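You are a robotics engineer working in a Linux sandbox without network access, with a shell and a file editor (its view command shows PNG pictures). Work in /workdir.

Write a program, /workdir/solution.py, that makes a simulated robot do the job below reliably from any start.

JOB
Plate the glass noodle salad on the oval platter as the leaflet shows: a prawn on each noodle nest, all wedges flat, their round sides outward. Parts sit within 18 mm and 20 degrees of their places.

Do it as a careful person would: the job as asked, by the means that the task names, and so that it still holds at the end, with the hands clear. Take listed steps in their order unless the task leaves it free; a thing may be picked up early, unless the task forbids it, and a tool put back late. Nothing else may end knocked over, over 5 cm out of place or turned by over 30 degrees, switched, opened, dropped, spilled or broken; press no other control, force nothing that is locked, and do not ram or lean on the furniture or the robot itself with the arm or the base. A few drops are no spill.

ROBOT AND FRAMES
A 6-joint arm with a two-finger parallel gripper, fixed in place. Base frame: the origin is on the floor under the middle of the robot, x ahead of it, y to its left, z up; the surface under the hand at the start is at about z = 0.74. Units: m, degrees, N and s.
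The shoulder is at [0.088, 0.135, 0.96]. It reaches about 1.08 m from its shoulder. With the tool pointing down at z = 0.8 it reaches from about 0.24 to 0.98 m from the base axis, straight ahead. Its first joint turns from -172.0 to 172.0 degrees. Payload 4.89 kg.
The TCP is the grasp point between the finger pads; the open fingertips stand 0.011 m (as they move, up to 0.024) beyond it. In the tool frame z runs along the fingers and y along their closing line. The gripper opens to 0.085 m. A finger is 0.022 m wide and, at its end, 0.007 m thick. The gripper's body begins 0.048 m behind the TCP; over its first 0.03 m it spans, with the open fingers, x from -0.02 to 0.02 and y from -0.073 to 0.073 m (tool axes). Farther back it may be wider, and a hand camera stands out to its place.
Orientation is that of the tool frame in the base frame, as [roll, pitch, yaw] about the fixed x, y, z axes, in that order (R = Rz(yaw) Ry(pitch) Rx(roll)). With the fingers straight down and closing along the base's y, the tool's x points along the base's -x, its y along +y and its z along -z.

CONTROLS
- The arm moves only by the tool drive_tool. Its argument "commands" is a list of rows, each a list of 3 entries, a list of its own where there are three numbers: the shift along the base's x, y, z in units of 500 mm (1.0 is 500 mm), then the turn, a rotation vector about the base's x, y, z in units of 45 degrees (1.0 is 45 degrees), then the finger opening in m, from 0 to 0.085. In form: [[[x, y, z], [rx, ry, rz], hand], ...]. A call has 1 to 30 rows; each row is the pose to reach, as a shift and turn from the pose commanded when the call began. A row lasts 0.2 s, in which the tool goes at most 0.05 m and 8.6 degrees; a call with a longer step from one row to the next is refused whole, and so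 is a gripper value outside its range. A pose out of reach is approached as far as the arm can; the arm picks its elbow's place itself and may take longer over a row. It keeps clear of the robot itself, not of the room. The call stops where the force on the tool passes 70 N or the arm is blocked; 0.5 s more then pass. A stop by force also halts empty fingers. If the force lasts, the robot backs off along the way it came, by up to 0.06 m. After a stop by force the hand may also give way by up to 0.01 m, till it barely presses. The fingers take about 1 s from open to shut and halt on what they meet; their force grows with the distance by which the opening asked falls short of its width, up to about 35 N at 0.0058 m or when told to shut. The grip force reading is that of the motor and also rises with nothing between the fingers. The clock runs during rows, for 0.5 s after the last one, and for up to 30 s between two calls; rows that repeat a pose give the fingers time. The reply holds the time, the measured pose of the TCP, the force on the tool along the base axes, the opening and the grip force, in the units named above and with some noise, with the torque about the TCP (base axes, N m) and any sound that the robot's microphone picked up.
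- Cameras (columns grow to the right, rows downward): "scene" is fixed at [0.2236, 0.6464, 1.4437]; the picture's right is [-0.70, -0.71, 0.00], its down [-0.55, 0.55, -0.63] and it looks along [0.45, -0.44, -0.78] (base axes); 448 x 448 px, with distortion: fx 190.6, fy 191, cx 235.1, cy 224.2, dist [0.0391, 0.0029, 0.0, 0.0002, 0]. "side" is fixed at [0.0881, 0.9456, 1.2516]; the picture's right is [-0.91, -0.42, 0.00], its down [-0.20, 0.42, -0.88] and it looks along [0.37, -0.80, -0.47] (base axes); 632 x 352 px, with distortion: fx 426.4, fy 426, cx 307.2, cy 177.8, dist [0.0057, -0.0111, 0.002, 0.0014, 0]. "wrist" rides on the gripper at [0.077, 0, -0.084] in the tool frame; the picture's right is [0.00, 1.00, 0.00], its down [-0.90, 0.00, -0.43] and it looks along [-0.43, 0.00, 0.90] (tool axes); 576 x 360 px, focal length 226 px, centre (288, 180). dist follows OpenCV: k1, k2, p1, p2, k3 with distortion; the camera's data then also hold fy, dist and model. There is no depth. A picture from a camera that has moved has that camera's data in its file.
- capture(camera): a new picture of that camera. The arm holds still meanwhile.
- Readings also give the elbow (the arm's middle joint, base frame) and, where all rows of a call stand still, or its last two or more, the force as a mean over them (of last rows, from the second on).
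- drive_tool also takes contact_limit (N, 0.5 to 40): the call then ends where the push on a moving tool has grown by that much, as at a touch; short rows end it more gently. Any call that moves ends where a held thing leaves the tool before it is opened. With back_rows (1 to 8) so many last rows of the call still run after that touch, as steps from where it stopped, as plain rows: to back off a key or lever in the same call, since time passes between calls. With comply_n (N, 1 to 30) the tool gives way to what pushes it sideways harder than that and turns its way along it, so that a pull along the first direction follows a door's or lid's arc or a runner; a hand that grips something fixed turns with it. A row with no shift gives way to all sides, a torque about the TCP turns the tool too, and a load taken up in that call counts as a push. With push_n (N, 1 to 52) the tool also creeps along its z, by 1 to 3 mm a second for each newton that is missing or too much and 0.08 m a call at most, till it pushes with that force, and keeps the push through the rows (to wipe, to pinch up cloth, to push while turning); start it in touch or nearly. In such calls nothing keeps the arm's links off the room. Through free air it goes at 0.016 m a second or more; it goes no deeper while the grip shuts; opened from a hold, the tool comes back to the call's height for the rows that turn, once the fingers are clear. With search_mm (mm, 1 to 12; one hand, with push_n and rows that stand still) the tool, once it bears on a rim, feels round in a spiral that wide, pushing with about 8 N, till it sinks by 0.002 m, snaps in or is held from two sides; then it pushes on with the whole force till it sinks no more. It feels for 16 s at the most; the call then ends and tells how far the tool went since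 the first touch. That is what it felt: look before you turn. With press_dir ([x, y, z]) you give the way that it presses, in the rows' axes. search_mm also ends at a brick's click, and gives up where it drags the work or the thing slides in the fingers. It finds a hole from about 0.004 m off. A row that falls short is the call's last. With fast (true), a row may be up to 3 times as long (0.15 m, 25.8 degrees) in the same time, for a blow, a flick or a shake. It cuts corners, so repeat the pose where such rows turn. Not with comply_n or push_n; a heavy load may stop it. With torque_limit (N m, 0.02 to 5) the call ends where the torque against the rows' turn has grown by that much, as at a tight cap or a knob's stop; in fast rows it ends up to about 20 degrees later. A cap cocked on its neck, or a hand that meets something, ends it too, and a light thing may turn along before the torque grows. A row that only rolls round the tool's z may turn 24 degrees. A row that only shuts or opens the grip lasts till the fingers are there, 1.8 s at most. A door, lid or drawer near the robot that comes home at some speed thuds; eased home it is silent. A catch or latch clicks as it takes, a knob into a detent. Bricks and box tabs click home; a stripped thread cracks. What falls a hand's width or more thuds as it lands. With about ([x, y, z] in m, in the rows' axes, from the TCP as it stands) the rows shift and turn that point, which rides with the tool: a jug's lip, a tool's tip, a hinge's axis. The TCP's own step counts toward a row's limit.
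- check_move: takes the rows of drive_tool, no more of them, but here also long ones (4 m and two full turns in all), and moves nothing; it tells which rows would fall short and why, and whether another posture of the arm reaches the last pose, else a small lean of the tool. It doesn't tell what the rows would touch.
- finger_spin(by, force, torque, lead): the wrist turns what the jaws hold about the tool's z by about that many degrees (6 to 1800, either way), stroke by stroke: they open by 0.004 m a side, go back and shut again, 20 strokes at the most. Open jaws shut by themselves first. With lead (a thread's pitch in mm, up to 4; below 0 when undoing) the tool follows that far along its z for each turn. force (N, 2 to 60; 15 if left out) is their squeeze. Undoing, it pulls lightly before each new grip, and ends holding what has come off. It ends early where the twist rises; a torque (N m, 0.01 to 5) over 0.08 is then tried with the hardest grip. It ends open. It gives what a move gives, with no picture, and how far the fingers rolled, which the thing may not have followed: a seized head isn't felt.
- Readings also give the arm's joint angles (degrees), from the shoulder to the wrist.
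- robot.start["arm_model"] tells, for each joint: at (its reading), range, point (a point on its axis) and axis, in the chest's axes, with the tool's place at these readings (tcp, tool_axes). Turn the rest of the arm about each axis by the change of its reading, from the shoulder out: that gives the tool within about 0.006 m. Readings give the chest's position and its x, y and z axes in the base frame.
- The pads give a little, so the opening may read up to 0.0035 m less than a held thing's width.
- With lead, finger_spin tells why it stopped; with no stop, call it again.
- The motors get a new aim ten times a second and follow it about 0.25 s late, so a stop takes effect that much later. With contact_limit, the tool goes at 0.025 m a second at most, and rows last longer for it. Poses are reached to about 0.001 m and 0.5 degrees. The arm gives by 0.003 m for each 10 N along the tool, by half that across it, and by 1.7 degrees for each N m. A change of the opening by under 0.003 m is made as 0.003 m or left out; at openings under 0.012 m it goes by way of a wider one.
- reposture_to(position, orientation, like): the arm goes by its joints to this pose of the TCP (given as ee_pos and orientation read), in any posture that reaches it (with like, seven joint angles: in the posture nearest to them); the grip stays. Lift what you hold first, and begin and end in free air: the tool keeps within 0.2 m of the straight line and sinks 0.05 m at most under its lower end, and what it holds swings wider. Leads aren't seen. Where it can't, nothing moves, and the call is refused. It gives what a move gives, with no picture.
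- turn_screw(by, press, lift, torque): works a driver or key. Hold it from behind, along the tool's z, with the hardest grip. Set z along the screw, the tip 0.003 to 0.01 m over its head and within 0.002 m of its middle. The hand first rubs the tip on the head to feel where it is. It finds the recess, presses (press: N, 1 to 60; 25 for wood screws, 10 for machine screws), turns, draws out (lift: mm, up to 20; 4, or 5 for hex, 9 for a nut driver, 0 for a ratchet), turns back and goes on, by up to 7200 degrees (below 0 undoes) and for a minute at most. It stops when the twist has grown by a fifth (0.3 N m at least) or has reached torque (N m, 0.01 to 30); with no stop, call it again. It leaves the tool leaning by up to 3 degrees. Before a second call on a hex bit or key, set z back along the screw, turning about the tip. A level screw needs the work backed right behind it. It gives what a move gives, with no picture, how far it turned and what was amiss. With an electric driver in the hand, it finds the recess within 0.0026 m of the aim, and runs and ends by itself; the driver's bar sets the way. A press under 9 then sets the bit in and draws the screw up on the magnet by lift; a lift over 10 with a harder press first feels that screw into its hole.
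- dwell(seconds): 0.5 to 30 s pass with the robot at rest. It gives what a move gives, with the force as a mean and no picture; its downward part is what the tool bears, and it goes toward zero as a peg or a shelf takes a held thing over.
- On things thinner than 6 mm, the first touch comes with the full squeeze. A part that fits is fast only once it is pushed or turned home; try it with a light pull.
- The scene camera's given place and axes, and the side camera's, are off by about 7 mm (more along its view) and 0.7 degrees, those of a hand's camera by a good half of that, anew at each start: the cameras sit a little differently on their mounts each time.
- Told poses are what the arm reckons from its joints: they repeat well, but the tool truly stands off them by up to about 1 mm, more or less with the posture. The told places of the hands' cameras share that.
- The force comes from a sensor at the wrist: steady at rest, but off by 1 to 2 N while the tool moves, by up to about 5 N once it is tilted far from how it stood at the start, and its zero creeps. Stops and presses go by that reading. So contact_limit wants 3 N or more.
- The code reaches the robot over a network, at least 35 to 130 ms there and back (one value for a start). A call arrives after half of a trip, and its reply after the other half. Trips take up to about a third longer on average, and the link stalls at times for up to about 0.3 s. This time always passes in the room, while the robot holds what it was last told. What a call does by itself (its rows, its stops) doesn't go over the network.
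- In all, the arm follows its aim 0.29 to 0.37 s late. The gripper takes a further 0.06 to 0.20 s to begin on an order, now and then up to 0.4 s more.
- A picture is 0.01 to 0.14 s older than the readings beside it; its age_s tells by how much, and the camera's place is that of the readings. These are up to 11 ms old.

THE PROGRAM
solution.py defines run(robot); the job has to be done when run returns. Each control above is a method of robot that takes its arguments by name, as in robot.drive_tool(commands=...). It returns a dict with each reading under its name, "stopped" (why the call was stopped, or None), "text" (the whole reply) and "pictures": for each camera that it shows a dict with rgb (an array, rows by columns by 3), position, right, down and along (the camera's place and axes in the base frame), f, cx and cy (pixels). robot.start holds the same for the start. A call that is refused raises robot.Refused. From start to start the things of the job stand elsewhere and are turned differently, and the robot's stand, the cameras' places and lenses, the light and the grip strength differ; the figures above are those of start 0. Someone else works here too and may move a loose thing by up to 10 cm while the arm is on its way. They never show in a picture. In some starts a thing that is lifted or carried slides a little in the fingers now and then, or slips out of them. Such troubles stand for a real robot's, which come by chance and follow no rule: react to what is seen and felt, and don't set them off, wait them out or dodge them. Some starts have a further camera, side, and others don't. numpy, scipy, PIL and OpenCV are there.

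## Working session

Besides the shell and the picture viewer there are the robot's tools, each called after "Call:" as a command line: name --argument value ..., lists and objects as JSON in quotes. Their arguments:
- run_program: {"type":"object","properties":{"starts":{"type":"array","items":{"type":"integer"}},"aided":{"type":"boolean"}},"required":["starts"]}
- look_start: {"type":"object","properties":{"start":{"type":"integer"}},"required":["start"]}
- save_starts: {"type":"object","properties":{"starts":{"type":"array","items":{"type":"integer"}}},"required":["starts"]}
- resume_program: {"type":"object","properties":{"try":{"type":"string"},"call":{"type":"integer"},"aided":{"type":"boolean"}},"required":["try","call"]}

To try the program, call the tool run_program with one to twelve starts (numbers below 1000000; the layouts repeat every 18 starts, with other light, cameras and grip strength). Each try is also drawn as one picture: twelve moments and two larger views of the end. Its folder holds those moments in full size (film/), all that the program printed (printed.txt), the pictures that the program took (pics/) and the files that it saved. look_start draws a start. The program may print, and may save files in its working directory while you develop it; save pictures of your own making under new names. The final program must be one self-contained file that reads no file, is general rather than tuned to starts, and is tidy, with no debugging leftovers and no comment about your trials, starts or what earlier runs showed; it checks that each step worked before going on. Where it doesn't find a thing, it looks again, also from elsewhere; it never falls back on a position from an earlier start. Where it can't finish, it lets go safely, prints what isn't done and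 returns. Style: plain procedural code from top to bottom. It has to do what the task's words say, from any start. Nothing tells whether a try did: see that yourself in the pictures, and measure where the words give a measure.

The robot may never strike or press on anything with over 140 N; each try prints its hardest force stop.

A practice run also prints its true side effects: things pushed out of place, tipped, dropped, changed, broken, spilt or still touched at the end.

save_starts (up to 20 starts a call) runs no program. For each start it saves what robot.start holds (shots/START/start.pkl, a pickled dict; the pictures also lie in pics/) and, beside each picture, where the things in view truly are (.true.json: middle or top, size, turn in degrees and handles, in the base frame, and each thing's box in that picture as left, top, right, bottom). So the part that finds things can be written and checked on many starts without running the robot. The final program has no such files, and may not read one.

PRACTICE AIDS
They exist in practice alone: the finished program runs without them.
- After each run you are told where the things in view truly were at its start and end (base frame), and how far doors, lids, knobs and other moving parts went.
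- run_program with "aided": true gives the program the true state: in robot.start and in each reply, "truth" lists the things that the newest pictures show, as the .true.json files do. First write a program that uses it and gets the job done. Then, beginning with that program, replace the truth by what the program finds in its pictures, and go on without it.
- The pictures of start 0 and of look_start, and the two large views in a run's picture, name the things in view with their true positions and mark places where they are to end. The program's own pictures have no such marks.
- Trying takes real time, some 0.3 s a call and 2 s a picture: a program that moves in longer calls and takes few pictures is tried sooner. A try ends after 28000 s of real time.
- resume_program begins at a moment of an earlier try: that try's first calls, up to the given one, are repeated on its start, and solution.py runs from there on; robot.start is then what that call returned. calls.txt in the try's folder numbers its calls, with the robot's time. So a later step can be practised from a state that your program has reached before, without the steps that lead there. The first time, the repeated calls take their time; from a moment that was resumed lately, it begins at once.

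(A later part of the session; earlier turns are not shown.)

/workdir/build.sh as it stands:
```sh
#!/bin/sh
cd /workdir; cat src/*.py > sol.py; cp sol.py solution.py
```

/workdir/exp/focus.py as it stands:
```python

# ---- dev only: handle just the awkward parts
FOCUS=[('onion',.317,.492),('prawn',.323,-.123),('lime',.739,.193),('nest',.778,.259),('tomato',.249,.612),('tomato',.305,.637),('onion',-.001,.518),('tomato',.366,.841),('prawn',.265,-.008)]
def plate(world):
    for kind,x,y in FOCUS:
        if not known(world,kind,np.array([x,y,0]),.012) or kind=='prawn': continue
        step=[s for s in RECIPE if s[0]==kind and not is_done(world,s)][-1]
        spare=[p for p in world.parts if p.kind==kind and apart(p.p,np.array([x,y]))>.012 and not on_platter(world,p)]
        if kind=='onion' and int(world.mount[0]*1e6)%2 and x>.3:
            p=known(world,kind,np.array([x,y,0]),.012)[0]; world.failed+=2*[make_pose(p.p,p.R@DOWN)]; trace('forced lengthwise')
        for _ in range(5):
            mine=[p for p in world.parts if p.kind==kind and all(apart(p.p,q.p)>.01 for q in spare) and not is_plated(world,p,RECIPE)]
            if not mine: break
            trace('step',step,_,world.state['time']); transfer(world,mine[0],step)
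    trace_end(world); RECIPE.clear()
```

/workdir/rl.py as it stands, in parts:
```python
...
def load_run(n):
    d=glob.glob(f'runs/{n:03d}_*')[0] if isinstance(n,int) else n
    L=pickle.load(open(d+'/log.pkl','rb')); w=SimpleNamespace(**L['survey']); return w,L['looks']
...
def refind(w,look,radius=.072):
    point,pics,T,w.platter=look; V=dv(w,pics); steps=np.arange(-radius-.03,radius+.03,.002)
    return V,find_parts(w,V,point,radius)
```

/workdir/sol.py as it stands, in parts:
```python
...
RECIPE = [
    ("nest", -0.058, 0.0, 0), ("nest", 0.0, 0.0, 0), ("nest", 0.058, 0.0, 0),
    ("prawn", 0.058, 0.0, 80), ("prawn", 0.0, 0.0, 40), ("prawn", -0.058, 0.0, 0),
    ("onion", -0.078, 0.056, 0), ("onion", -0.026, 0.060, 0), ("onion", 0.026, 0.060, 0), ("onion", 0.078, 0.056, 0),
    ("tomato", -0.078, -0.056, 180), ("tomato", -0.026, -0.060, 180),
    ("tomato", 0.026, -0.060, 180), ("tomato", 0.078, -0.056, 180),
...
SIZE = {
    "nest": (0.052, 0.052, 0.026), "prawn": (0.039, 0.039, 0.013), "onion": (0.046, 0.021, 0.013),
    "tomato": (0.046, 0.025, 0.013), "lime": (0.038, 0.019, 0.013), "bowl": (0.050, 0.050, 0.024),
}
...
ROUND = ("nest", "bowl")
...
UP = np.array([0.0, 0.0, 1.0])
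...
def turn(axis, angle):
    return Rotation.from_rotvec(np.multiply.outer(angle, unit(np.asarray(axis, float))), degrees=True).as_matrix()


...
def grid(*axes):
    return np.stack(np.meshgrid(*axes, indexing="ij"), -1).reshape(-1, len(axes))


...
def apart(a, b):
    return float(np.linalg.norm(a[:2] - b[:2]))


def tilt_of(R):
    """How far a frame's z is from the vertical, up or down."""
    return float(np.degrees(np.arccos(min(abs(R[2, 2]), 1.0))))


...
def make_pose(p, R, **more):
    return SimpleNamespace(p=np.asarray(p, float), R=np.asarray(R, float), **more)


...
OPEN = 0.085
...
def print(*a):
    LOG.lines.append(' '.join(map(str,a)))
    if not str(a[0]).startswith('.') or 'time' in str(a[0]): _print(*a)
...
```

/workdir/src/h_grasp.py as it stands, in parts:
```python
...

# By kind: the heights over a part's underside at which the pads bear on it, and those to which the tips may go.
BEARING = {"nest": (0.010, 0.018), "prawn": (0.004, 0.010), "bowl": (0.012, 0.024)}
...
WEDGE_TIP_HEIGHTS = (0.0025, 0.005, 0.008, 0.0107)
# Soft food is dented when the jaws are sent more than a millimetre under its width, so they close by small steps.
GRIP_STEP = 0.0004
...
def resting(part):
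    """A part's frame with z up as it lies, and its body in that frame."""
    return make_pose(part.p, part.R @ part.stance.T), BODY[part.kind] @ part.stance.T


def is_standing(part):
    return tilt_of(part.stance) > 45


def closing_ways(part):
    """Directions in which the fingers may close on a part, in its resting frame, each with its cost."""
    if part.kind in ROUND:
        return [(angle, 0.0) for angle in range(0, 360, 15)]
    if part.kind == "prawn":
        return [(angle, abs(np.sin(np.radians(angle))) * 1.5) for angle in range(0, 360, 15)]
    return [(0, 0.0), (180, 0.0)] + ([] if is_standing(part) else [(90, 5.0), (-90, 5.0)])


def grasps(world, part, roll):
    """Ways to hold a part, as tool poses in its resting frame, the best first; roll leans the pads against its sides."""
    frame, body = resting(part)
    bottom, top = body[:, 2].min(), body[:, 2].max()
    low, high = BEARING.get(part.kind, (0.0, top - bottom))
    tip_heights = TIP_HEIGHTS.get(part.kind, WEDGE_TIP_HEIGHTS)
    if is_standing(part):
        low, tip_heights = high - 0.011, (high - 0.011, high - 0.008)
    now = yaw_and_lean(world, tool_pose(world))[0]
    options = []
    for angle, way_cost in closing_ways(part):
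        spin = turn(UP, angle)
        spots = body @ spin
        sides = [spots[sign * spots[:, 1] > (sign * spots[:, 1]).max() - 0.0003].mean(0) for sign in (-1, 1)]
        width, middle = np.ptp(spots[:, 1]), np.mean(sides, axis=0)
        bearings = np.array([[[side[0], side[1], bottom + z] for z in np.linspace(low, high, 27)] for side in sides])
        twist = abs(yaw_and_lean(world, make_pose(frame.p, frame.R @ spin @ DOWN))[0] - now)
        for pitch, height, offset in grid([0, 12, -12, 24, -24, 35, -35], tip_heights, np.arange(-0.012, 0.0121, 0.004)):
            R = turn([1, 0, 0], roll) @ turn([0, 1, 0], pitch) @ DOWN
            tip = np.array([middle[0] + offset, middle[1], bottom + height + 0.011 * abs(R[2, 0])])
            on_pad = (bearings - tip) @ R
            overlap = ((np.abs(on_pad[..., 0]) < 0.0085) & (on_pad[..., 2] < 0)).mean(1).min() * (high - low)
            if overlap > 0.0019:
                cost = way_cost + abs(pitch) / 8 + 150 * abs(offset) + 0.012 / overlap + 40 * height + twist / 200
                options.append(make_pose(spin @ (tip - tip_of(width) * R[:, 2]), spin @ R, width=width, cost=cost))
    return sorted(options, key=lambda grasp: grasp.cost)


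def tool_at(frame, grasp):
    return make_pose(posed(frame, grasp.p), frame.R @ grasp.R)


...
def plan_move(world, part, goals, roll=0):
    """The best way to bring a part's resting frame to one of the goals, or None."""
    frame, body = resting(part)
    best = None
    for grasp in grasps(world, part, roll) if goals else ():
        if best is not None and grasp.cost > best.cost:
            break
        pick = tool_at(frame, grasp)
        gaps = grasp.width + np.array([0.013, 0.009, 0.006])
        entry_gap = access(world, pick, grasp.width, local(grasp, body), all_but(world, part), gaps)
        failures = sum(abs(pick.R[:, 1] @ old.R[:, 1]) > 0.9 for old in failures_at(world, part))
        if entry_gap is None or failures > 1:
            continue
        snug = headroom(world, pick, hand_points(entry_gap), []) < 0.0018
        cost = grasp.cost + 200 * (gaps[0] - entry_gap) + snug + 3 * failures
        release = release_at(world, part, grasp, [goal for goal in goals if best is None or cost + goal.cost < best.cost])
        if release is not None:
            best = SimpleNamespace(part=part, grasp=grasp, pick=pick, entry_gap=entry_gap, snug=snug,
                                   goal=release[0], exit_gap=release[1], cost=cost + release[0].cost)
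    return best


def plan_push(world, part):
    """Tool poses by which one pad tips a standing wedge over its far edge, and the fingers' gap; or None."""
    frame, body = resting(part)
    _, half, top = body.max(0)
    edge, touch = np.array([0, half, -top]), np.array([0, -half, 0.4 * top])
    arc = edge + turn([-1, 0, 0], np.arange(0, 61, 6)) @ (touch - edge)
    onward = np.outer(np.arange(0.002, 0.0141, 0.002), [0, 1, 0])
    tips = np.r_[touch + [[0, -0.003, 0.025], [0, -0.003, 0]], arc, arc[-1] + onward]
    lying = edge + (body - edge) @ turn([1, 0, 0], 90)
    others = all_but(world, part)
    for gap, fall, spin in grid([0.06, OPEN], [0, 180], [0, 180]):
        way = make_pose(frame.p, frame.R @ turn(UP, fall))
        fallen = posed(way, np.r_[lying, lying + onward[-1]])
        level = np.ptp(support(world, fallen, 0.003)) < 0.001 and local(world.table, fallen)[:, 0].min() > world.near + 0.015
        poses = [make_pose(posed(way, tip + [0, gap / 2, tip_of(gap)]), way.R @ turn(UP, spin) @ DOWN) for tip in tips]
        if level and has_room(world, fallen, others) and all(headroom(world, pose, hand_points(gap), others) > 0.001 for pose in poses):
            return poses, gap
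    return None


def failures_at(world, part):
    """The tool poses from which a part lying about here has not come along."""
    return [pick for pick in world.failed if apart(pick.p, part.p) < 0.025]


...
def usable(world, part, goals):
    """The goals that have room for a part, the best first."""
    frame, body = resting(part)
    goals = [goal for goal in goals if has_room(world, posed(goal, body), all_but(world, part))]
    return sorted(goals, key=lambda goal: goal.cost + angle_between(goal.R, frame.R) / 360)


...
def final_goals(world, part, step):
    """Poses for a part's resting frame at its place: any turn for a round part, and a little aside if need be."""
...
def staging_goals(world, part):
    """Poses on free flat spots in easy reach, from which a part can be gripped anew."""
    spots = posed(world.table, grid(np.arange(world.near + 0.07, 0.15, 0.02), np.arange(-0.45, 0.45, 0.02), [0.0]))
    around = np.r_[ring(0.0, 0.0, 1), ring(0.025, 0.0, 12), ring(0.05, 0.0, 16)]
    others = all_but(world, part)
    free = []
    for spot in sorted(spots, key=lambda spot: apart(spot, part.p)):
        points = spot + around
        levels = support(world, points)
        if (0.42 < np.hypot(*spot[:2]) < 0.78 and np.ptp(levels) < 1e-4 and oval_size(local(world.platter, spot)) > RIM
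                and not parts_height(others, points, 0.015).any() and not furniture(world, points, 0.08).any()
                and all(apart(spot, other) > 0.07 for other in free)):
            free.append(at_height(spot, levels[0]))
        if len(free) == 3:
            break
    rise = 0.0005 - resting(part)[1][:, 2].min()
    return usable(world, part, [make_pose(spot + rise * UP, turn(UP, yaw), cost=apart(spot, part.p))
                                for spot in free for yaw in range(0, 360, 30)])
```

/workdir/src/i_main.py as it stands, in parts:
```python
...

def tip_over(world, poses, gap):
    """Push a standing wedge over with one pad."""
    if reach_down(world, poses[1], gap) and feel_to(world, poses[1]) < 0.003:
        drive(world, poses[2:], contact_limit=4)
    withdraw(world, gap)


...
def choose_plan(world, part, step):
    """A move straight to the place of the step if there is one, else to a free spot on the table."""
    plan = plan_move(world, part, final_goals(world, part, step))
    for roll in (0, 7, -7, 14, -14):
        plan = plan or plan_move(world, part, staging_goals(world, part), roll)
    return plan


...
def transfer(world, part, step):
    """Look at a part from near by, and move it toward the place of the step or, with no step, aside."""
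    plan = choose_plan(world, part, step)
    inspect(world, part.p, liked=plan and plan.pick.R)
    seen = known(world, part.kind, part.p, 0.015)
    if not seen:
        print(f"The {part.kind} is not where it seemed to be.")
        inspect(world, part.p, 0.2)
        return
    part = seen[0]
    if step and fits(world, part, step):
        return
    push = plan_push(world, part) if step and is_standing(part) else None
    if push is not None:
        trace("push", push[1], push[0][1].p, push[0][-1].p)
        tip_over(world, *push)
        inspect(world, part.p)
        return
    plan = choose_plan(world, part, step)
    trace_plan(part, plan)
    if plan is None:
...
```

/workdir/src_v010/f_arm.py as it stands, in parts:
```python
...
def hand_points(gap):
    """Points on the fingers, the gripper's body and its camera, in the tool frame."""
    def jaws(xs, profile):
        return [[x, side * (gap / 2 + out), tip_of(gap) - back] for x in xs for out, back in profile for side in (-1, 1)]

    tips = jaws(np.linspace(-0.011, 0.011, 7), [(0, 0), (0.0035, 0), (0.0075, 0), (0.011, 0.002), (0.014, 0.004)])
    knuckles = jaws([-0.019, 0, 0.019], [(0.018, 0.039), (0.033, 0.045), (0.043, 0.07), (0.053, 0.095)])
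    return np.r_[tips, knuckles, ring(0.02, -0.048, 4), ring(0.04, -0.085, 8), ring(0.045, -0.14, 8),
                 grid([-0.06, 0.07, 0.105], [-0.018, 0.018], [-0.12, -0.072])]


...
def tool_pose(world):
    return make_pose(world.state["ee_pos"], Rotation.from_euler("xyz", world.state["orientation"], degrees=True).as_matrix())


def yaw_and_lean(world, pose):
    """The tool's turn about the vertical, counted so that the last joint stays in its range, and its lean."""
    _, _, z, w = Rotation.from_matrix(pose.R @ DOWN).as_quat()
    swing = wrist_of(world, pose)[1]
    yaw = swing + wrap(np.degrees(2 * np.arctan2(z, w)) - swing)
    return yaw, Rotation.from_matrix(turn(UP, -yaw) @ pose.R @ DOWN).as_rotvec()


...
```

```bash
cd /workdir && grep -n "STAGE" -B2 -A9 runs/009_start17/trace.txt | cut -c1-220 | head -70; sed -n 135,165p src_v010/h_grasp.py; grep -n "def withdraw" -A12 src_v010/i_main.py; sed -n 50,75p runs/012_start53/calls.txt | tr '\n' ';'
```

```text
85-. step ('onion', 0.078, 0.056, 0) 1 458.6
86-. look18 onion[179, 857, 755] y-107 t19 s1.79 err[0, 1, 2],-1,t21
87:. plan onion cost 3.5 width 0.0210 entry 0.0340 snug False lean 16 rel [0.0055, -0.0001, 0.0215] goal [0.1747, 0.7527, 0.7566] STAGE
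88-. down -0.0001 None [-0.3403, -0.338, -0.1612] [-0.7, 1.2, 0.7]
89-. grip 0.0193 0.0205 [2.5, 2.1, 2.1]
90-. placed -0.0001 None [0.3, 0.5, 2.3] 2.2
91-. look19 onion[176, 753, 756] y-120 t0 s1.65 err[1, 0, 0],-0,t0
92-. step ('onion', 0.078, 0.056, 0) 2 495.4
93-. look20 onion[176, 753, 756] y-120 t0 s1.76 err[1, 0, 0],-0,t0
94-. plan onion cost 9.5 width 0.0210 entry 0.0340 snug False lean 24 rel [-0.0131, -0.0001, 0.0222] goal [0.3927, 0.5712, 0.7526] 
95-. down -0.0002 None [-0.2708, 0.4159, -0.1836] [-1.0, -1.4, -0.1]
96-. grip 0.0193 0.0205 [1.6, 1.6, 1.4]
--
147-. step ('lime', 0.118, -0.022, -90) 1 750.8
148-. look32 lime[739, 193, 747] y43 t89 s1.01
149:. plan lime cost 6.7 width 0.0130 entry 0.0260 snug False lean 9 rel [-0.0086, -0.0, 0.0272] goal [0.6838, 0.2436, 0.7684] STAGE
150-. down 0.0002 None [0.4953, 0.059, 0.2214] [-0.9, -0.7, 0.0]
151-. grip 0.0113 0.0128 [2.0, 1.2, 1.9]
152-. grip 0.0105 0.0125 [4.0, 3.7, 3.7]
153-. placed -0.0002 None [-2.5, 0.4, -1.0] 4.3
154-. look33 lime[692, 244, 751] y-136 t89 s1.69
155-. step ('lime', 0.118, -0.022, -90) 2 793.1
156-. look34 lime[691, 244, 752] y46 t88 s1.76
157:. plan lime cost 4.8 width 0.0130 entry 0.0260 snug False lean 22 rel [-0.0076, -0.0, 0.0254] goal [0.6838, 0.2436, 0.7684] STAGE
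158-. down 0.0002 None [-0.1217, -0.38, 0.189] [-1.1, -2.0, 0.2]
159-. grip 0.0113 0.0128 [2.8, 2.1, 2.8]
160-. placed -0.0 None [-2.5, 0.0, -1.2] 2.4
161-. look35 lime[688, 240, 759] y-132 t90 s0.96
162-. step ('lime', 0.118, -0.022, -90) 3 826.9
163-Looking for another lime.
164-. look36 lime[453, 564, 752] y-55 t0 s1.63 err[1, 0, 0],-0,t0 | tomato[462, 478, 752] y-146 t0 s1.14 err[-1, 0, 0],-1,t0 | prawn[416, 513, 779] y118 t0 s1.27 err[0, 1, 0],3,t0 | nest[398, 563, 759] y0 t0 s0.72 | toma
165-. stock nest[321, 446, 759] y0 t0 s1.30 err[1, 2, 0],0,t0 | nest[369, 480, 759] y0 t0 s1.33 err[1, 1, 0],-0,t0 | nest[416, 513, 759] y0 t0 s1.49 err[1, 1, 0],0,t0 | prawn[417, 512, 779] y115 t0 s1.47 err[1, 0, 0],0,t
166-. look37 lime[688, 242, 754] y-132 t88 s1.80
167:. plan lime cost 3.6 width 0.0130 entry 0.0260 snug False lean 17 rel [0.0004, -0.0, 0.0254] goal [0.6838, 0.2436, 0.7684] STAGE
168-. down -0.0006 None [0.6545, -0.1693, -0.6608] [-1.0, -1.0, 1.1]
169-. grip 0.0113 0.0128 [2.4, 2.6, 2.2]
170-. placed -0.0009 None [-2.0, -0.6, -0.2] 2.1
171-. look38 lime[687, 240, 755] y-141 t86 s1.62
172-. step ('lime', 0.118, -0.022, -90) 4 915.0
173-. look39 lime[686, 241, 754] y42 t89 s1.69
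174:. plan lime cost 3.6 width 0.0130 entry 0.0260 snug False lean 14 rel [0.0004, -0.0, 0.0254] goal [0.6838, 0.2436, 0.7684] STAGE
175-. down -0.0 None [0.5516, -0.2099, -0.0487] [-0.8, -0.8, 0.6]
176-. grip 0.0113 0.0128 [2.1, 2.6, 2.2]
177-. placed 0.0002 None [-2.2, -0.2, -0.7] 2.5
178-. look40 lime[689, 238, 752] y-149 t90 s1.72
179-. step ('lime', 0.118, -0.022, -90) 5 949.1
180-. look41 lime[688, 238, 754] y33 t89 s1.64
181:. plan lime cost 4.2 width 0.0130 entry 0.0260 snug False lean 22 rel [-0.0036, -0.0, 0.0254] goal [0.6838, 0.2436, 0.7684] STAGE
182-. down 0.0002 None [0.0575, 0.0123, 0.1978] [-1.2, -1.6, 0.6]
183-. grip 0.0113 0.0128 [1.9, 2.6, 2.5]
184-. placed 0.0005 None [-2.6, -0.7, -0.4] 2.0
185-. look42 lime[689, 240, 759] y-135 t90 s1.35
186-. step ('lime', 0.118, -0.022, -90) 6 983.4
187-. look43 lime[689, 239, 759] y-135 t90 s1.37
188:. plan lime cost 3.1 width 0.0130 entry 0.0260 snug False lean 0 rel [0.0004, -0.0, 0.0224] goal [0.6838, 0.2436, 0.7684] STAGE
189-. down 0.0 None [-0.2418, 0.2908, 0.008] [-0.3, -0.4, 0.4]
190-. grip 0.0113 0.0128 [3.3, 2.6, 3.4]
191-. placed -0.0002 None [-2.7, 0.8, -1.0] 3.1
192-. look44 lime[689, 239, 752] y28 t90 s1.67
193-. step ('lime', 0.118, -0.022, -90) 7 1017.1
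194-. look45 lime[688, 239, 752] y-151 t89 s1.67
195:. plan lime cost 4.2 width 0.0130 entry 0.0260 snug False lean 18 rel [0.0044, -0.0, 0.0254] goal [0.6838, 0.2436, 0.7684] STAGE
196-. down -0.0 None [0.4644, 0.1612, -0.0505] [-1.3, -1.0, 1.0]
197-. grip 0.0113 0.0128 [1.7, 1.8, 2.0]
198-. grip 0.0105 0.0128 [3.3, 3.4, 3.4]
199-. placed -0.0005 None [-2.6, -0.2, -0.6] 3.6
200-. look46 lime[688, 239, 755] y-144 t87 s1.54
201-. step ('lime', 0.118, -0.022, -90) 8 1057.2
202-. look47 lime[688, 239, 755] y38 t89 s1.73
203:. plan lime cost 3.1 width 0.0130 entry 0.0260 snug False lean 10 rel [0.0004, -0.0, 0.0224] goal [0.6838, 0.2436, 0.7684] STAGE

def staging_goals(world, part):
    """Poses on free flat spots in easy reach, from which a part can be gripped anew; a standing one is tipped over."""
    _, body = resting(part)
    spots = posed(world.table, grid(np.arange(world.near + 0.07, 0.15, 0.02), np.arange(-0.45, 0.45, 0.02), [0.0]))
    around = np.r_[ring(0.0, 0.0, 1), ring(0.025, 0.0, 12), ring(0.05, 0.0, 16)]
    others = [other for other in world.parts if other is not part]
    free = []
    for spot in sorted(spots, key=lambda spot: apart(spot, part.p)):
        points = spot + around
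        levels = support(world, points)
        if (0.42 < np.hypot(*spot[:2]) < 0.78 and np.ptp(levels) < 1e-4 and oval_size(local(world.platter, spot)) > RIM
                and not parts_height(others, points, 0.015).any() and not furniture(world, points, 0.08).any()
                and all(apart(spot, other) > 0.07 for other in free)):
            free.append(at_height(spot, levels[0]))
        if len(free) == 3:
            break
    goals = []
    for spot in free:
        for yaw, roll, lift in grid(range(0, 360, 30), *(([55, -55], [0.004, 0.008]) if is_standing(part) else ([0], [0.0005]))):
            R = turn(UP, yaw) @ turn([1, 0, 0], roll)
            goals.append(make_pose(spot + (lift - (body @ R.T)[:, 2].min()) * UP, R, cost=apart(spot, part.p) + 200 * lift))
    return goals


42:def withdraw(world, gap):
43-    """Open the fingers and draw them up to travelling height."""
44-    if world.gap < gap:
45-        set_fingers(world, gap)
46-    here = tool_pose(world)
47-    clear = shifted(here, 0.025 * away_from(here))
48-    drive(world, through(world, [here, clear, aloft(world, clear, hand_points(gap))], 0.012))
49-
50-
51-def pick_up(world, part, plan):
52-    """Grip a part and lift it to travelling height; tells whether it came along."""
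53-    set_fingers(world, plan.entry_gap)
54-    entry = shifted(plan.pick, 0.025 * away_from(plan.pick))
50 105.7 s drive_tool;51 109.1 s drive_tool;52 111.6 s drive_tool;53 114.6 s drive_tool;54 115.6 s drive_tool;55 116.9 s drive_tool;56 118.1 s dwell;57 119.2 s dwell;58 120.8 s drive_tool;59 122.4 s drive_tool;60 123.5 s dwell;61 124.7 s dwell;62 126.4 s drive_tool;63 128.2 s drive_tool;64 131.8 s drive_tool;65 132.9 s drive_tool;66 134.5 s drive_tool;67 136.5 s drive_tool;68 137.6 s drive_tool;69 137.8 s capture;70 139.0 s drive_tool;71 139.1 s capture;72 140.9 s drive_tool;73 141.1 s capture;74 142.3 s drive_tool;75 142.4 s capture;
```

```bash
cd /workdir && rm -rf src_v012 && cp -r src src_v012 && python - <<'E'
import re
p='src/h_grasp.py'; s=open(p).read()
a=s.index('def closing_ways'); b=s.index('def tool_at')
s=s[:a]+'''def closing_ways(part, tipping):
    """Directions in which the fingers may close on a part, in its resting frame, each with its cost.

    A standing wedge that is to be tipped over is held by its ends, so that no finger is under it when it is let go.
    """
    if part.kind in ROUND:
        return [(angle, 0.0) for angle in range(0, 360, 15)]
    if part.kind == "prawn":
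        return [(angle, abs(np.sin(np.radians(angle))) * 1.5) for angle in range(0, 360, 15)]
    across, lengthwise = [(0, 0.0), (180, 0.0)], [(90, 5.0), (-90, 5.0)]
    if is_standing(part):
        return lengthwise if tipping else across
    return across + lengthwise


def hold_heights(part, tipping):
    """The heights over a part's underside between which the pads bear on it, and those to which the tips may go."""
    if not is_standing(part):
        return HOLD_HEIGHTS.get(part.kind, WEDGE_HOLD_HEIGHTS)
    if tipping and part.stance[2, 1] > 0:
        return (0.0, 0.005), (0.0016,)
    top = SIZE[part.kind][1]
    return (top - 0.011, top), (top - 0.011, top - 0.008)


def grasps(world, part, roll, tipping):
    """Ways to hold a part, as tool poses in its resting frame, the best first; roll leans the pads against its sides."""
    frame, body = resting(part)
    bottom = body[:, 2].min()
    (low, high), tip_heights = hold_heights(part, tipping)
    now = yaw_and_lean(world, tool_pose(world))[0]
    options = []
    for angle, way_cost in closing_ways(part, tipping):
'''+s[s.index('        spin = turn(UP, angle)\n        spots = body @ spin'):b]+s[b:]
a=s.index('# By kind: the heights over'); b=s.index('# Soft food is dented')
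s=s[:a]+'''HOLD_HEIGHTS = {"nest": ((0.010, 0.018), (0.005, 0.008, 0.0115)), "prawn": ((0.004, 0.010), (0.002, 0.004)),
                "bowl": ((0.012, 0.024), (0.007, 0.0115))}
WEDGE_HOLD_HEIGHTS = ((0.0, 0.013), (0.0025, 0.005, 0.008, 0.0107))
TIPPED = 56  # a standing wedge that is let go at this lean falls flat
'''+s[b:]
s=s.replace('for grasp in grasps(world, part, roll) if goals else ():','for grasp in grasps(world, part, roll, tilt_of(goals[0].R) > 45) if goals else ():')
a=s.index('def plan_push'); b=s.index('def failures_at')
s=s[:a]+s[b:]
s=s.replace('''def staging_goals(world, part):
    """Poses on free flat spots in easy reach, from which a part can be gripped anew."""''','''def staging_goals(world, part, leans=(0,)):
    """Poses on free flat spots in easy reach, from which a part can be gripped anew; it may lean about its x."""''')
a=s.index('    rise = 0.0005 - resting')
s=s[:a]+'''    goals = []
    for yaw, lean in grid(np.arange(0, 360, 30), leans):
        R = turn(UP, yaw) @ turn([1, 0, 0], lean)
        for rise in (0.003, 0.005) if lean else (0.0005,):
            lift = (rise - (resting(part)[1] @ R[2]).min()) * UP
            goals += [make_pose(spot + lift, R, cost=apart(spot, part.p) + 200 * rise) for spot in free]
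    return usable(world, part, goals)
'''
open(p,'w').write(s)
p='src/i_main.py'; s=open(p).read()
a=s.index('def tip_over'); b=s.index('def pick_up')
s=s[:a]+s[b:]
a=s.index('    push = plan_push'); b=s.index('    plan = choose_plan(world, part, step)\n    trace_plan')
s=s[:a]+s[b:]
s=s.replace('''    """A move straight to the place of the step if there is one, else to a free spot on the table."""
    plan = plan_move(world, part, final_goals(world, part, step))
''','''    """A move straight to the step's place, or one that lays a standing wedge flat; else one to a free spot."""
    goals = staging_goals(world, part, (TIPPED, -TIPPED)) if is_standing(part) else final_goals(world, part, step)
    plan = plan_move(world, part, goals)
''')
open(p,'w').write(s)
p='src/f_arm.py'; s=open(p).read()
s=s.replace("grid([-0.06, 0.07, 0.105], [-0.018, 0.018], [-0.12, -0.072])","grid([-0.06, 0.07, 0.105], [-0.018, 0, 0.018], [-0.12, -0.096, -0.072])")
open(p,'w').write(s)
E
./build.sh; cat t29.py; cat off.py | head -60; cat rl.py
```

```text
from rl import *
R={}
for d in sorted(sum((glob.glob(f'runs/{a}*') for a in sys.argv[1:]),[])):
    L=pickle.load(open(d+'/log.pkl','rb')); w=SimpleNamespace(**L['survey'])
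    for h in L['held']:
        k=h['kind']; v=dv(w,[h['picture']])[0]; e=h['expected']
        T=[t for t in h['truth'] or [] if k in t['name'] and np.linalg.norm(np.array(t['centre'])-e.p)<.012]
        held=h['tag']=='held' and (bool(T) or k in('lime','bowl'))
        q=refine([v],OUTLINE[k,False],e,[.0015,.0015,.001]+3*[0 if k in ROUND else 2],9)
        R.setdefault((k,held),[]).append((shape_fit([v],k,q),colour_fit([v],k,q),np.linalg.norm(q.p-e.p)*1e3))
for k in sorted(R):
    a=np.array(R[k]); o=np.sort(a[:,0]); p=np.sort(a[:,0]*a[:,1]); print(k,len(a),'shape',(o[:4] if k[1] else o[::-1][:4]).round(2),'x colour',(p[:4] if k[1] else p[::-1][:4]).round(2))
import pickle,numpy as np,cv2,time,sys
import sol
from sol import *
from builtins import print
from tools_mont import mont
CAL=pickle.load(open('data/cal.pkl','rb'))
def kind_of(t): return ([k for k in SIZE if k in t['name']]+['other'])[0]
def load(s):
    D=pickle.load(open(f'data/d{s}.pkl','rb')); T=D['truth']; c=CAL[s]
    plat=make_pose([c[0],c[1],.746],turn(UP,np.degrees(c[2])))
    V=[make_view(r['pictures']['wrist'],c[3:9]) for r in D['survey']]
    px=project(V[1],posed(plat,oval(1.09)+[0,0,.005])); w=sample(V[1].picture['rgb'],px)
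    white=np.median(log_colour(w[(w.min(1)>60)&(px[:,1]<200)]),0)
    for v in V: develop(v,white)
    C=[(t,[develop(make_view(r['pictures']['wrist'],c[3:9]),white) for r in ps]) for t,ps in D['close']]
    return D,plat,V,C,white
def crop(v,P,draw=None,size=.08,n=200):
    uv=project(v,P); d=(P-v.at)@v.axes[2]; w=size*226/d; k=n/w
    M=np.array([[k,0,n/2-k*uv[0]],[0,k,n/2-k*uv[1]]])
    im=cv2.warpAffine(v.picture['rgb'],M,(n,n),flags=cv2.INTER_CUBIC)[...,::-1].copy()
    if draw is not None:
        px,nn=outline_in(v,draw[0],draw[1].p[None],draw[1].R[None])
        for q,m in zip(px[0],nn[0]):
            if np.abs(m).sum()>0: cv2.circle(im,tuple(np.round(M@np.r_[q,1]).astype(int)),1,(255,255,0),-1)
    return im
def seen(v,P):
    return sample(v.free,project(v,P+ring(.022,0,8))).min()>.5 and (P-v.at)@v.axes[2]>.05
from off import *
import glob
def load_run(n):
    d=glob.glob(f'runs/{n:03d}_*')[0] if isinstance(n,int) else n
    L=pickle.load(open(d+'/log.pkl','rb')); w=SimpleNamespace(**L['survey']); return w,L['looks']
def dv(w,pics): return [develop(make_view(p,w.mount),w.white) for p in pics]
def refind(w,look,radius=.072):
    point,pics,T,w.platter=look; V=dv(w,pics); steps=np.arange(-radius-.03,radius+.03,.002)
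    return V,find_parts(w,V,point,radius)
```

```bash
cd /workdir && export OMP_NUM_THREADS=1 OPENBLAS_NUM_THREADS=1 && cat > t30.py <<'E'
from rl import *
w,looks=load_run('runs/012_start53')
w.state=dict(ee_pos=[.6,.2,.9],orientation=[180,0,180]); w.failed=[]; w.gap=OPEN
V,f=refind(w,looks[0])
lime=[p for p in f if p.kind=='lime'][0]
for keep in (True,False):
    w.parts=[p for p in w.parts if not(p.kind=='lime' and apart(p.p,lime.p)<.02) and (keep or p.kind=='lime')]+[lime]
    t=time.time(); plan=choose_plan(w,lime,RECIPE[-2])
    print(time.time()-t,lime.stance.round(),plan.cost,plan.snug,plan.grasp.width,plan.entry_gap,plan.exit_gap,tilt_of(plan.pick.R),tilt_of(plan.goal.R),plan.goal.p,plan.grasp.p)
E
python t30.py
```

```text
0.15689349174499512 [[ 1.  0.  0.]
 [ 0.  0. -1.]
 [ 0.  1.  0.]] 10.039583739994528 False 0.038000000000020434 0.05100000000002043 0.046000000000020434 0.0 55.999999999944 [0.64149014 0.28618075 0.76580108] [ 1.15442827e-05 -1.34254165e-14  1.49333333e-02]
0.11318707466125488 [[ 1.  0.  0.]
 [ 0.  0. -1.]
 [ 0.  1.  0.]] 10.039583739994528 False 0.038000000000020434 0.05100000000002043 0.046000000000020434 0.0 55.999999999944 [0.64149014 0.28618075 0.76580108] [ 1.15442827e-05 -1.34254165e-14  1.49333333e-02]
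```

```bash
cd /workdir && sed 's/^FOCUS=.*/FOCUS=[("lime",.739,.193)]/' exp/focus.py > exp/focus_lime.py && cat sol.py exp/focus_lime.py > solution.py
```

```text
(no output)
```

Call:
run_program --starts '[53,71,35,17]' --aided true

```text
start 53: the program ran to its end; ended at 200 s after 109 calls; force stops 0; side effects: none; picture: runs/013_start53/film.png
truly, at the start (base frame, m): oval platter middle [0.366, 0.478, 0.751], turned -145.0 degrees; glass noodle nest middle [0.403, 0.192, 0.763], turned 155.0 degrees; prawn middle [0.467, 0.082, 0.747], turned 142.0 degrees; glass noodle nest middle [0.51, 0.267, 0.763], turned -56.0 degrees; prawn middle [0.581, 0.216, 0.757], turned -46.0 degrees; glass noodle nest middle [0.778, 0.259, 0.76], turned -147.0 degrees; prawn middle [0.747, 0.146, 0.747], turned -108.0 degrees; tomato wedge middle [0.249, 0.612, 0.751], turned 152.0 degrees; onion wedge middle [0.012, 0.606, 0.756], turned -15.0 degrees; tomato wedge middle [0.157, 0.624, 0.756], turned -62.0 degrees; onion wedge middle [0.093, 0.687, 0.756], turned -45.0 degrees; tomato wedge middle [0.211, 0.677, 0.756], turned -28.0 degrees; onion wedge middle [0.14, 0.702, 0.756], turned 137.0 degrees; tomato wedge middle [0.272, 0.878, 0.746], turned -76.0 degrees; onion wedge middle [0.179, 0.856, 0.754], turned -106.0 degrees; lime wedge middle [0.659, 0.197, 0.756], turned -95.0 degrees
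truly, at the end (base frame, m): oval platter middle [0.366, 0.478, 0.751], turned -145.0 degrees; glass noodle nest middle [0.403, 0.192, 0.763], turned 155.0 degrees; prawn middle [0.467, 0.082, 0.747], turned 142.0 degrees; glass noodle nest middle [0.51, 0.267, 0.763], turned -56.0 degrees; prawn middle [0.581, 0.216, 0.757], turned -46.0 degrees; glass noodle nest middle [0.778, 0.259, 0.76], turned -147.0 degrees; prawn middle [0.747, 0.146, 0.747], turned -108.0 degrees; tomato wedge middle [0.249, 0.612, 0.751], turned 152.0 degrees; onion wedge middle [0.012, 0.606, 0.756], turned -15.0 degrees; tomato wedge middle [0.157, 0.624, 0.756], turned -62.0 degrees; onion wedge middle [0.093, 0.687, 0.756], turned -45.0 degrees; tomato wedge middle [0.211, 0.677, 0.756], turned -28.0 degrees; onion wedge middle [0.14, 0.702, 0.756], turned 137.0 degrees; tomato wedge middle [0.272, 0.878, 0.746], turned -76.0 degrees; onion wedge middle [0.179, 0.856, 0.754], turned -106.0 degrees; lime wedge middle [0.659, 0.197, 0.756], turned -95.0 degrees
. time 195.7 real 217
. time 200.1 real 220

start 71: the program ran to its end; ended at 191 s after 105 calls; force stops 0; side effects: none; picture: runs/013_start71/film.png
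truly, at the start (base frame, m): oval platter middle [0.366, 0.478, 0.751], turned -145.0 degrees; glass noodle nest middle [0.403, 0.192, 0.763], turned 155.0 degrees; prawn middle [0.467, 0.082, 0.747], turned 142.0 degrees; glass noodle nest middle [0.51, 0.267, 0.763], turned -56.0 degrees; prawn middle [0.581, 0.216, 0.757], turned -46.0 degrees; glass noodle nest middle [0.778, 0.259, 0.76], turned -147.0 degrees; prawn middle [0.747, 0.146, 0.747], turned -108.0 degrees; tomato wedge middle [0.249, 0.612, 0.751], turned 152.0 degrees; onion wedge middle [0.012, 0.606, 0.756], turned -15.0 degrees; tomato wedge middle [0.157, 0.624, 0.756], turned -62.0 degrees; onion wedge middle [0.093, 0.687, 0.756], turned -45.0 degrees; tomato wedge middle [0.211, 0.677, 0.756], turned -28.0 degrees; onion wedge middle [0.14, 0.702, 0.756], turned 137.0 degrees; tomato wedge middle [0.272, 0.878, 0.746], turned -76.0 degrees; onion wedge middle [0.179, 0.856, 0.754], turned -106.0 degrees; lime wedge middle [0.659, 0.197, 0.756], turned -95.0 degrees
truly, at the end (base frame, m): oval platter middle [0.366, 0.478, 0.751], turned -145.0 degrees; glass noodle nest middle [0.403, 0.192, 0.763], turned 155.0 degrees; prawn middle [0.467, 0.082, 0.747], turned 142.0 degrees; glass noodle nest middle [0.51, 0.267, 0.763], turned -56.0 degrees; prawn middle [0.581, 0.216, 0.757], turned -46.0 degrees; glass noodle nest middle [0.778, 0.259, 0.76], turned -147.0 degrees; prawn middle [0.747, 0.146, 0.747], turned -108.0 degrees; tomato wedge middle [0.249, 0.612, 0.751], turned 152.0 degrees; onion wedge middle [0.012, 0.606, 0.756], turned -15.0 degrees; tomato wedge middle [0.157, 0.624, 0.756], turned -62.0 degrees; onion wedge middle [0.093, 0.687, 0.756], turned -45.0 degrees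; tomato wedge middle [0.211, 0.677, 0.756], turned -28.0 degrees; onion wedge middle [0.14, 0.702, 0.756], turned 137.0 degrees; tomato wedge middle [0.272, 0.878, 0.746], turned -76.0 degrees; onion wedge middle [0.179, 0.856, 0.754], turned -106.0 degrees; lime wedge middle [0.659, 0.197, 0.756], turned -95.0 degrees
. time 186.3 real 214
. time 190.6 real 217

start 35: the program ran to its end; ended at 189 s after 105 calls; force stops 0; side effects: none; picture: runs/013_start35/film.png
truly, at the start (base frame, m): oval platter middle [0.366, 0.478, 0.751], turned -145.0 degrees; glass noodle nest middle [0.403, 0.192, 0.763], turned 155.0 degrees; prawn middle [0.467, 0.082, 0.747], turned 142.0 degrees; glass noodle nest middle [0.51, 0.267, 0.763], turned -56.0 degrees; prawn middle [0.581, 0.216, 0.757], turned -46.0 degrees; glass noodle nest middle [0.778, 0.259, 0.76], turned -147.0 degrees; prawn middle [0.747, 0.146, 0.747], turned -108.0 degrees; tomato wedge middle [0.249, 0.612, 0.751], turned 152.0 degrees; onion wedge middle [0.012, 0.606, 0.756], turned -15.0 degrees; tomato wedge middle [0.157, 0.624, 0.756], turned -62.0 degrees; onion wedge middle [0.093, 0.687, 0.756], turned -45.0 degrees; tomato wedge middle [0.211, 0.677, 0.756], turned -28.0 degrees; onion wedge middle [0.14, 0.702, 0.756], turned 137.0 degrees; tomato wedge middle [0.272, 0.878, 0.746], turned -76.0 degrees; onion wedge middle [0.179, 0.856, 0.754], turned -106.0 degrees; lime wedge middle [0.659, 0.197, 0.756], turned -95.0 degrees
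truly, at the end (base frame, m): oval platter middle [0.366, 0.478, 0.751], turned -145.0 degrees; glass noodle nest middle [0.403, 0.192, 0.763], turned 155.0 degrees; prawn middle [0.467, 0.082, 0.747], turned 142.0 degrees; glass noodle nest middle [0.51, 0.267, 0.763], turned -56.0 degrees; prawn middle [0.581, 0.216, 0.757], turned -46.0 degrees; glass noodle nest middle [0.778, 0.259, 0.76], turned -147.0 degrees; prawn middle [0.747, 0.146, 0.747], turned -108.0 degrees; tomato wedge middle [0.249, 0.612, 0.751], turned 152.0 degrees; onion wedge middle [0.012, 0.606, 0.756], turned -15.0 degrees; tomato wedge middle [0.157, 0.624, 0.756], turned -62.0 degrees; onion wedge middle [0.093, 0.687, 0.756], turned -45.0 degrees; tomato wedge middle [0.211, 0.677, 0.756], turned -28.0 degrees; onion wedge middle [0.14, 0.702, 0.756], turned 137.0 degrees; tomato wedge middle [0.272, 0.878, 0.746], turned -76.0 degrees; onion wedge middle [0.179, 0.856, 0.754], turned -106.0 degrees; lime wedge middle [0.659, 0.197, 0.756], turned -95.0 degrees
. time 184.6 real 212
. time 188.9 real 215

start 17: the program ran to its end; ended at 203 s after 113 calls; force stops 0; side effects: none; picture: runs/013_start17/film.png
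truly, at the start (base frame, m): oval platter middle [0.366, 0.478, 0.751], turned -145.0 degrees; glass noodle nest middle [0.403, 0.192, 0.763], turned 155.0 degrees; prawn middle [0.467, 0.082, 0.747], turned 142.0 degrees; glass noodle nest middle [0.51, 0.267, 0.763], turned -56.0 degrees; prawn middle [0.581, 0.216, 0.757], turned -46.0 degrees; glass noodle nest middle [0.778, 0.259, 0.76], turned -147.0 degrees; prawn middle [0.747, 0.146, 0.747], turned -108.0 degrees; tomato wedge middle [0.249, 0.612, 0.751], turned 152.0 degrees; onion wedge middle [0.012, 0.606, 0.756], turned -15.0 degrees; tomato wedge middle [0.157, 0.624, 0.756], turned -62.0 degrees; onion wedge middle [0.093, 0.687, 0.756], turned -45.0 degrees; tomato wedge middle [0.211, 0.677, 0.756], turned -28.0 degrees; onion wedge middle [0.14, 0.702, 0.756], turned 137.0 degrees; tomato wedge middle [0.272, 0.878, 0.746], turned -76.0 degrees; onion wedge middle [0.179, 0.856, 0.754], turned -106.0 degrees; lime wedge middle [0.659, 0.197, 0.756], turned -95.0 degrees
truly, at the end (base frame, m): oval platter middle [0.366, 0.478, 0.751], turned -145.0 degrees; glass noodle nest middle [0.403, 0.192, 0.763], turned 155.0 degrees; prawn middle [0.467, 0.082, 0.747], turned 142.0 degrees; glass noodle nest middle [0.51, 0.267, 0.763], turned -56.0 degrees; prawn middle [0.581, 0.216, 0.757], turned -46.0 degrees; glass noodle nest middle [0.757, 0.321, 0.753], turned -125.0 degrees; prawn middle [0.747, 0.146, 0.747], turned -108.0 degrees; tomato wedge middle [0.249, 0.612, 0.751], turned 152.0 degrees; onion wedge middle [0.012, 0.606, 0.756], turned -15.0 degrees; tomato wedge middle [0.157, 0.624, 0.756], turned -62.0 degrees; onion wedge middle [0.093, 0.687, 0.756], turned -45.0 degrees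; tomato wedge middle [0.211, 0.677, 0.756], turned -28.0 degrees; onion wedge middle [0.14, 0.702, 0.756], turned 137.0 degrees; tomato wedge middle [0.272, 0.878, 0.746], turned -76.0 degrees; onion wedge middle [0.179, 0.856, 0.754], turned -106.0 degrees; lime wedge middle [0.659, 0.197, 0.756], turned -95.0 degrees
. time 198.3 real 220
. time 202.7 real 222
```

```bash
cd /workdir && for s in 53 71 35 17; do echo == $s; tail -n +6 runs/013_start$s/trace.txt | cut -c1-170; done
```

```text
== 53
. step ('lime', 0.118, -0.022, -90) 0 68.2
. look0 lime[739, 194, 750] y43 t90 s1.05 | prawn[748, 148, 747] y-110 t0 s1.50 err[1, 2, 0],-2,t0 | nest[780, 263, 759] y-1 t14 s1.75 err[2, 4, -1],0,t19
. plan lime cost 9.8 width 0.0380 entry 0.0510 snug False lean 0 rel [0.0, -0.0, 0.0149] goal [0.6415, 0.2863, 0.7659] STAGE
. down None [-0.1219, 0.271, -0.2333] [-0.1, -0.1, 0.3]
. grip 0.0376 0.0372 [0.1]
. grip 0.0372 0.0372 [0.0]
. grip 0.0368 0.0372 [0.1]
. grip 0.0364 0.0369 [0.9]
. held lime None f0.7 []
. held lime None f0.8 []
. placed [0.0412, -0.0852, -0.7212] None [-0.8, 0.0, 1.5] 0.6
. look1 lime[639, 289, 757] y60 t0 s1.57
. step ('lime', 0.118, -0.022, -90) 1 149.9
. look2 lime[638, 288, 757] y61 t0 s1.69
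. plan lime cost 1.3 width 0.0190 entry 0.0320 snug False lean 0 rel [0.0004, -0.0, 0.0198] goal [0.4762, 0.5289, 0.7532] 
. down None [-0.619, 0.1396, 0.304] [0.1, 0.1, 0.3]
. grip 0.0186 0.0188 [0.1]
. grip 0.0182 0.0188 [0.1]
. grip 0.0178 0.0184 [1.5]
. held lime None f2.0 []
. held lime None f1.5 []
. platter [-1.1123, 0.9495, 0.0] 0.167 47
. placed [-0.5225, -0.1933, 0.5] None [0.0, 0.1, 0.4] 1.6
. look3 lime[476, 529, 753] y-55 t0 s1.60
. end ('lime', 0.118, -0.022, -90) [118.2 -21.9] 0 0 1.6 0
. time 195.7 real 217
. time 200.1 real 220
== 71
. step ('lime', 0.118, -0.022, -90) 0 69.5
. look0 lime[736, 193, 749] y-137 t90 s1.12 | prawn[746, 148, 746] y-110 t0 s1.52 err[-1, 2, -1],-2,t0 | nest[774, 256, 760] y-1 t18 s1.48 err[-4, -3, 0],0,t19
. plan lime cost 9.8 width 0.0380 entry 0.0510 snug False lean 0 rel [0.0, -0.0, 0.0149] goal [0.6406, 0.2879, 0.765] STAGE
. down None [-0.3955, -0.0267, -0.0333] [0.0, -0.1, 0.4]
. grip 0.0376 0.0373 [0.0]
. grip 0.0372 0.0373 [0.1]
. grip 0.0368 0.0373 [0.0]
. grip 0.0364 0.0367 [0.9]
. held lime None f1.4 []
. held lime None f0.5 []
. placed [0.3118, -1.2246, 0.1669] None [1.7, -1.3, 0.4] 1.3
. look1 lime[635, 291, 756] y61 t0 s1.52
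. step ('lime', 0.118, -0.022, -90) 1 148.8
. look2 lime[636, 291, 756] y60 t0 s1.62
. plan lime cost 1.3 width 0.0190 entry 0.0320 snug False lean 0 rel [0.0004, -0.0, 0.0198] goal [0.4735, 0.5298, 0.7523] 
. down None [0.2703, 0.3442, -0.396] [0.7, 0.1, 0.5]
. grip 0.0186 0.0189 [0.0]
. grip 0.0182 0.0184 [1.2]
. held lime None f1.7 []
. held lime None f1.0 []
. platter [0.7875, -0.4526, 0.0] 0.0127 71
. placed [0.8003, 0.0148, 0.3] None [-0.1, 0.2, 0.7] 1.3
. look3 lime[473, 531, 752] y-54 t0 s1.35
. end ('lime', 0.118, -0.022, -90) [118.7 -20.5] 0 0 1.35 0
. time 186.3 real 214
. time 190.6 real 217
== 35
. step ('lime', 0.118, -0.022, -90) 0 67.8
. look0 lime[739, 192, 749] y-138 t90 s1.11 | prawn[748, 146, 747] y-109 t0 s1.53 err[1, 0, 0],-1,t0 | nest[777, 254, 760] y-1 t18 s1.53 err[-1, -5, 0],0,t19
. plan lime cost 9.8 width 0.0380 entry 0.0510 snug False lean 0 rel [0.0, -0.0, 0.0149] goal [0.641, 0.2845, 0.7653] STAGE
. down None [-0.3262, -0.0476, 0.1667] [0.2, -1.5, 1.1]
. grip 0.0376 0.0378 [0.0]
. grip 0.0372 0.0367 [0.1]
. grip 0.0368 0.0367 [0.0]
. grip 0.0364 0.0363 [0.7]
. grip 0.036 0.0367 [0.8]
. held lime None f1.2 []
. held lime None f1.3 []
. placed [0.0017, -0.0936, -0.3449] None [0.8, -0.9, -1.4] 0.7
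. look1 lime[637, 287, 756] y60 t0 s1.77
. step ('lime', 0.118, -0.022, -90) 1 151.9
. look2 lime[637, 287, 756] y60 t0 s1.81
. plan lime cost 1.3 width 0.0190 entry 0.0320 snug False lean 0 rel [0.0004, -0.0, 0.0198] goal [0.476, 0.5273, 0.7526] 
. down None [-0.3027, 0.1669, 0.504] [-0.1, -1.0, 1.7]
. grip 0.0186 0.0183 [0.9]
. held lime None f1.3 []
. held lime None f0.8 []
. platter [0.3085, 0.0968, 0.0] 0.19 51
. placed [-0.0128, -0.1402, -0.3] None [0.4, -0.8, 1.3] 0.8
. look3 lime[478, 526, 752] y-57 t0 s1.48
. end ('lime', 0.118, -0.022, -90) [118.5 -24.3] -2 0 1.48 0
. time 184.6 real 212
. time 188.9 real 215
== 17
. step ('lime', 0.118, -0.022, -90) 0 68.8
. look0 lime[738, 193, 749] y-137 t90 s1.20 | prawn[748, 147, 747] y-108 t0 s1.55 err[1, 1, 0],-0,t0
. plan lime cost 9.8 width 0.0380 entry 0.0510 snug False lean 0 rel [0.0, -0.0, 0.0149] goal [0.6414, 0.2861, 0.7654] STAGE
. down None [0.2795, 0.4631, -0.5333] [-0.4, -0.5, 0.5]
. grip 0.0376 0.0371 [0.0]
. grip 0.0372 0.0371 [0.0]
. grip 0.0368 0.0371 [0.0]
. grip 0.0364 0.0368 [0.7]
. grip 0.036 0.0365 [1.7]
. held lime None f0.7 []
. held lime None f1.3 []
. placed [-0.1294, 0.1831, 0.0465] None [-1.6, 0.5, 0.1] 1.2
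. look1 lime[638, 289, 756] y60 t0 s1.73
. step ('lime', 0.118, -0.022, -90) 1 154.0
. look2 lime[639, 290, 756] y60 t0 s1.87
. plan lime cost 1.3 width 0.0190 entry 0.0320 snug False lean 0 rel [0.0004, -0.0, 0.0198] goal [0.4759, 0.5292, 0.7527] 
. down None [0.5819, 0.4429, 0.404] [0.3, -0.1, 1.0]
. grip 0.0186 0.0189 [0.5]
. grip 0.0182 0.0189 [0.3]
. grip 0.0178 0.0182 [0.9]
. held lime None f1.2 []
. held lime None f1.1 []
. platter [-0.0634, -0.0157, 0.0] 0.0711 74
. placed [0.41, -0.3274, 0.0] None [-0.1, -0.1, 1.1] 1.5
. look3 lime[477, 530, 752] y-58 t0 s1.51
. end ('lime', 0.118, -0.022, -90) [119.6 -21.8] -3 0 1.51 0
. time 198.3 real 220
. time 202.7 real 222
```

```bash
cd /workdir && ./build.sh
```

```text
(no output)
```

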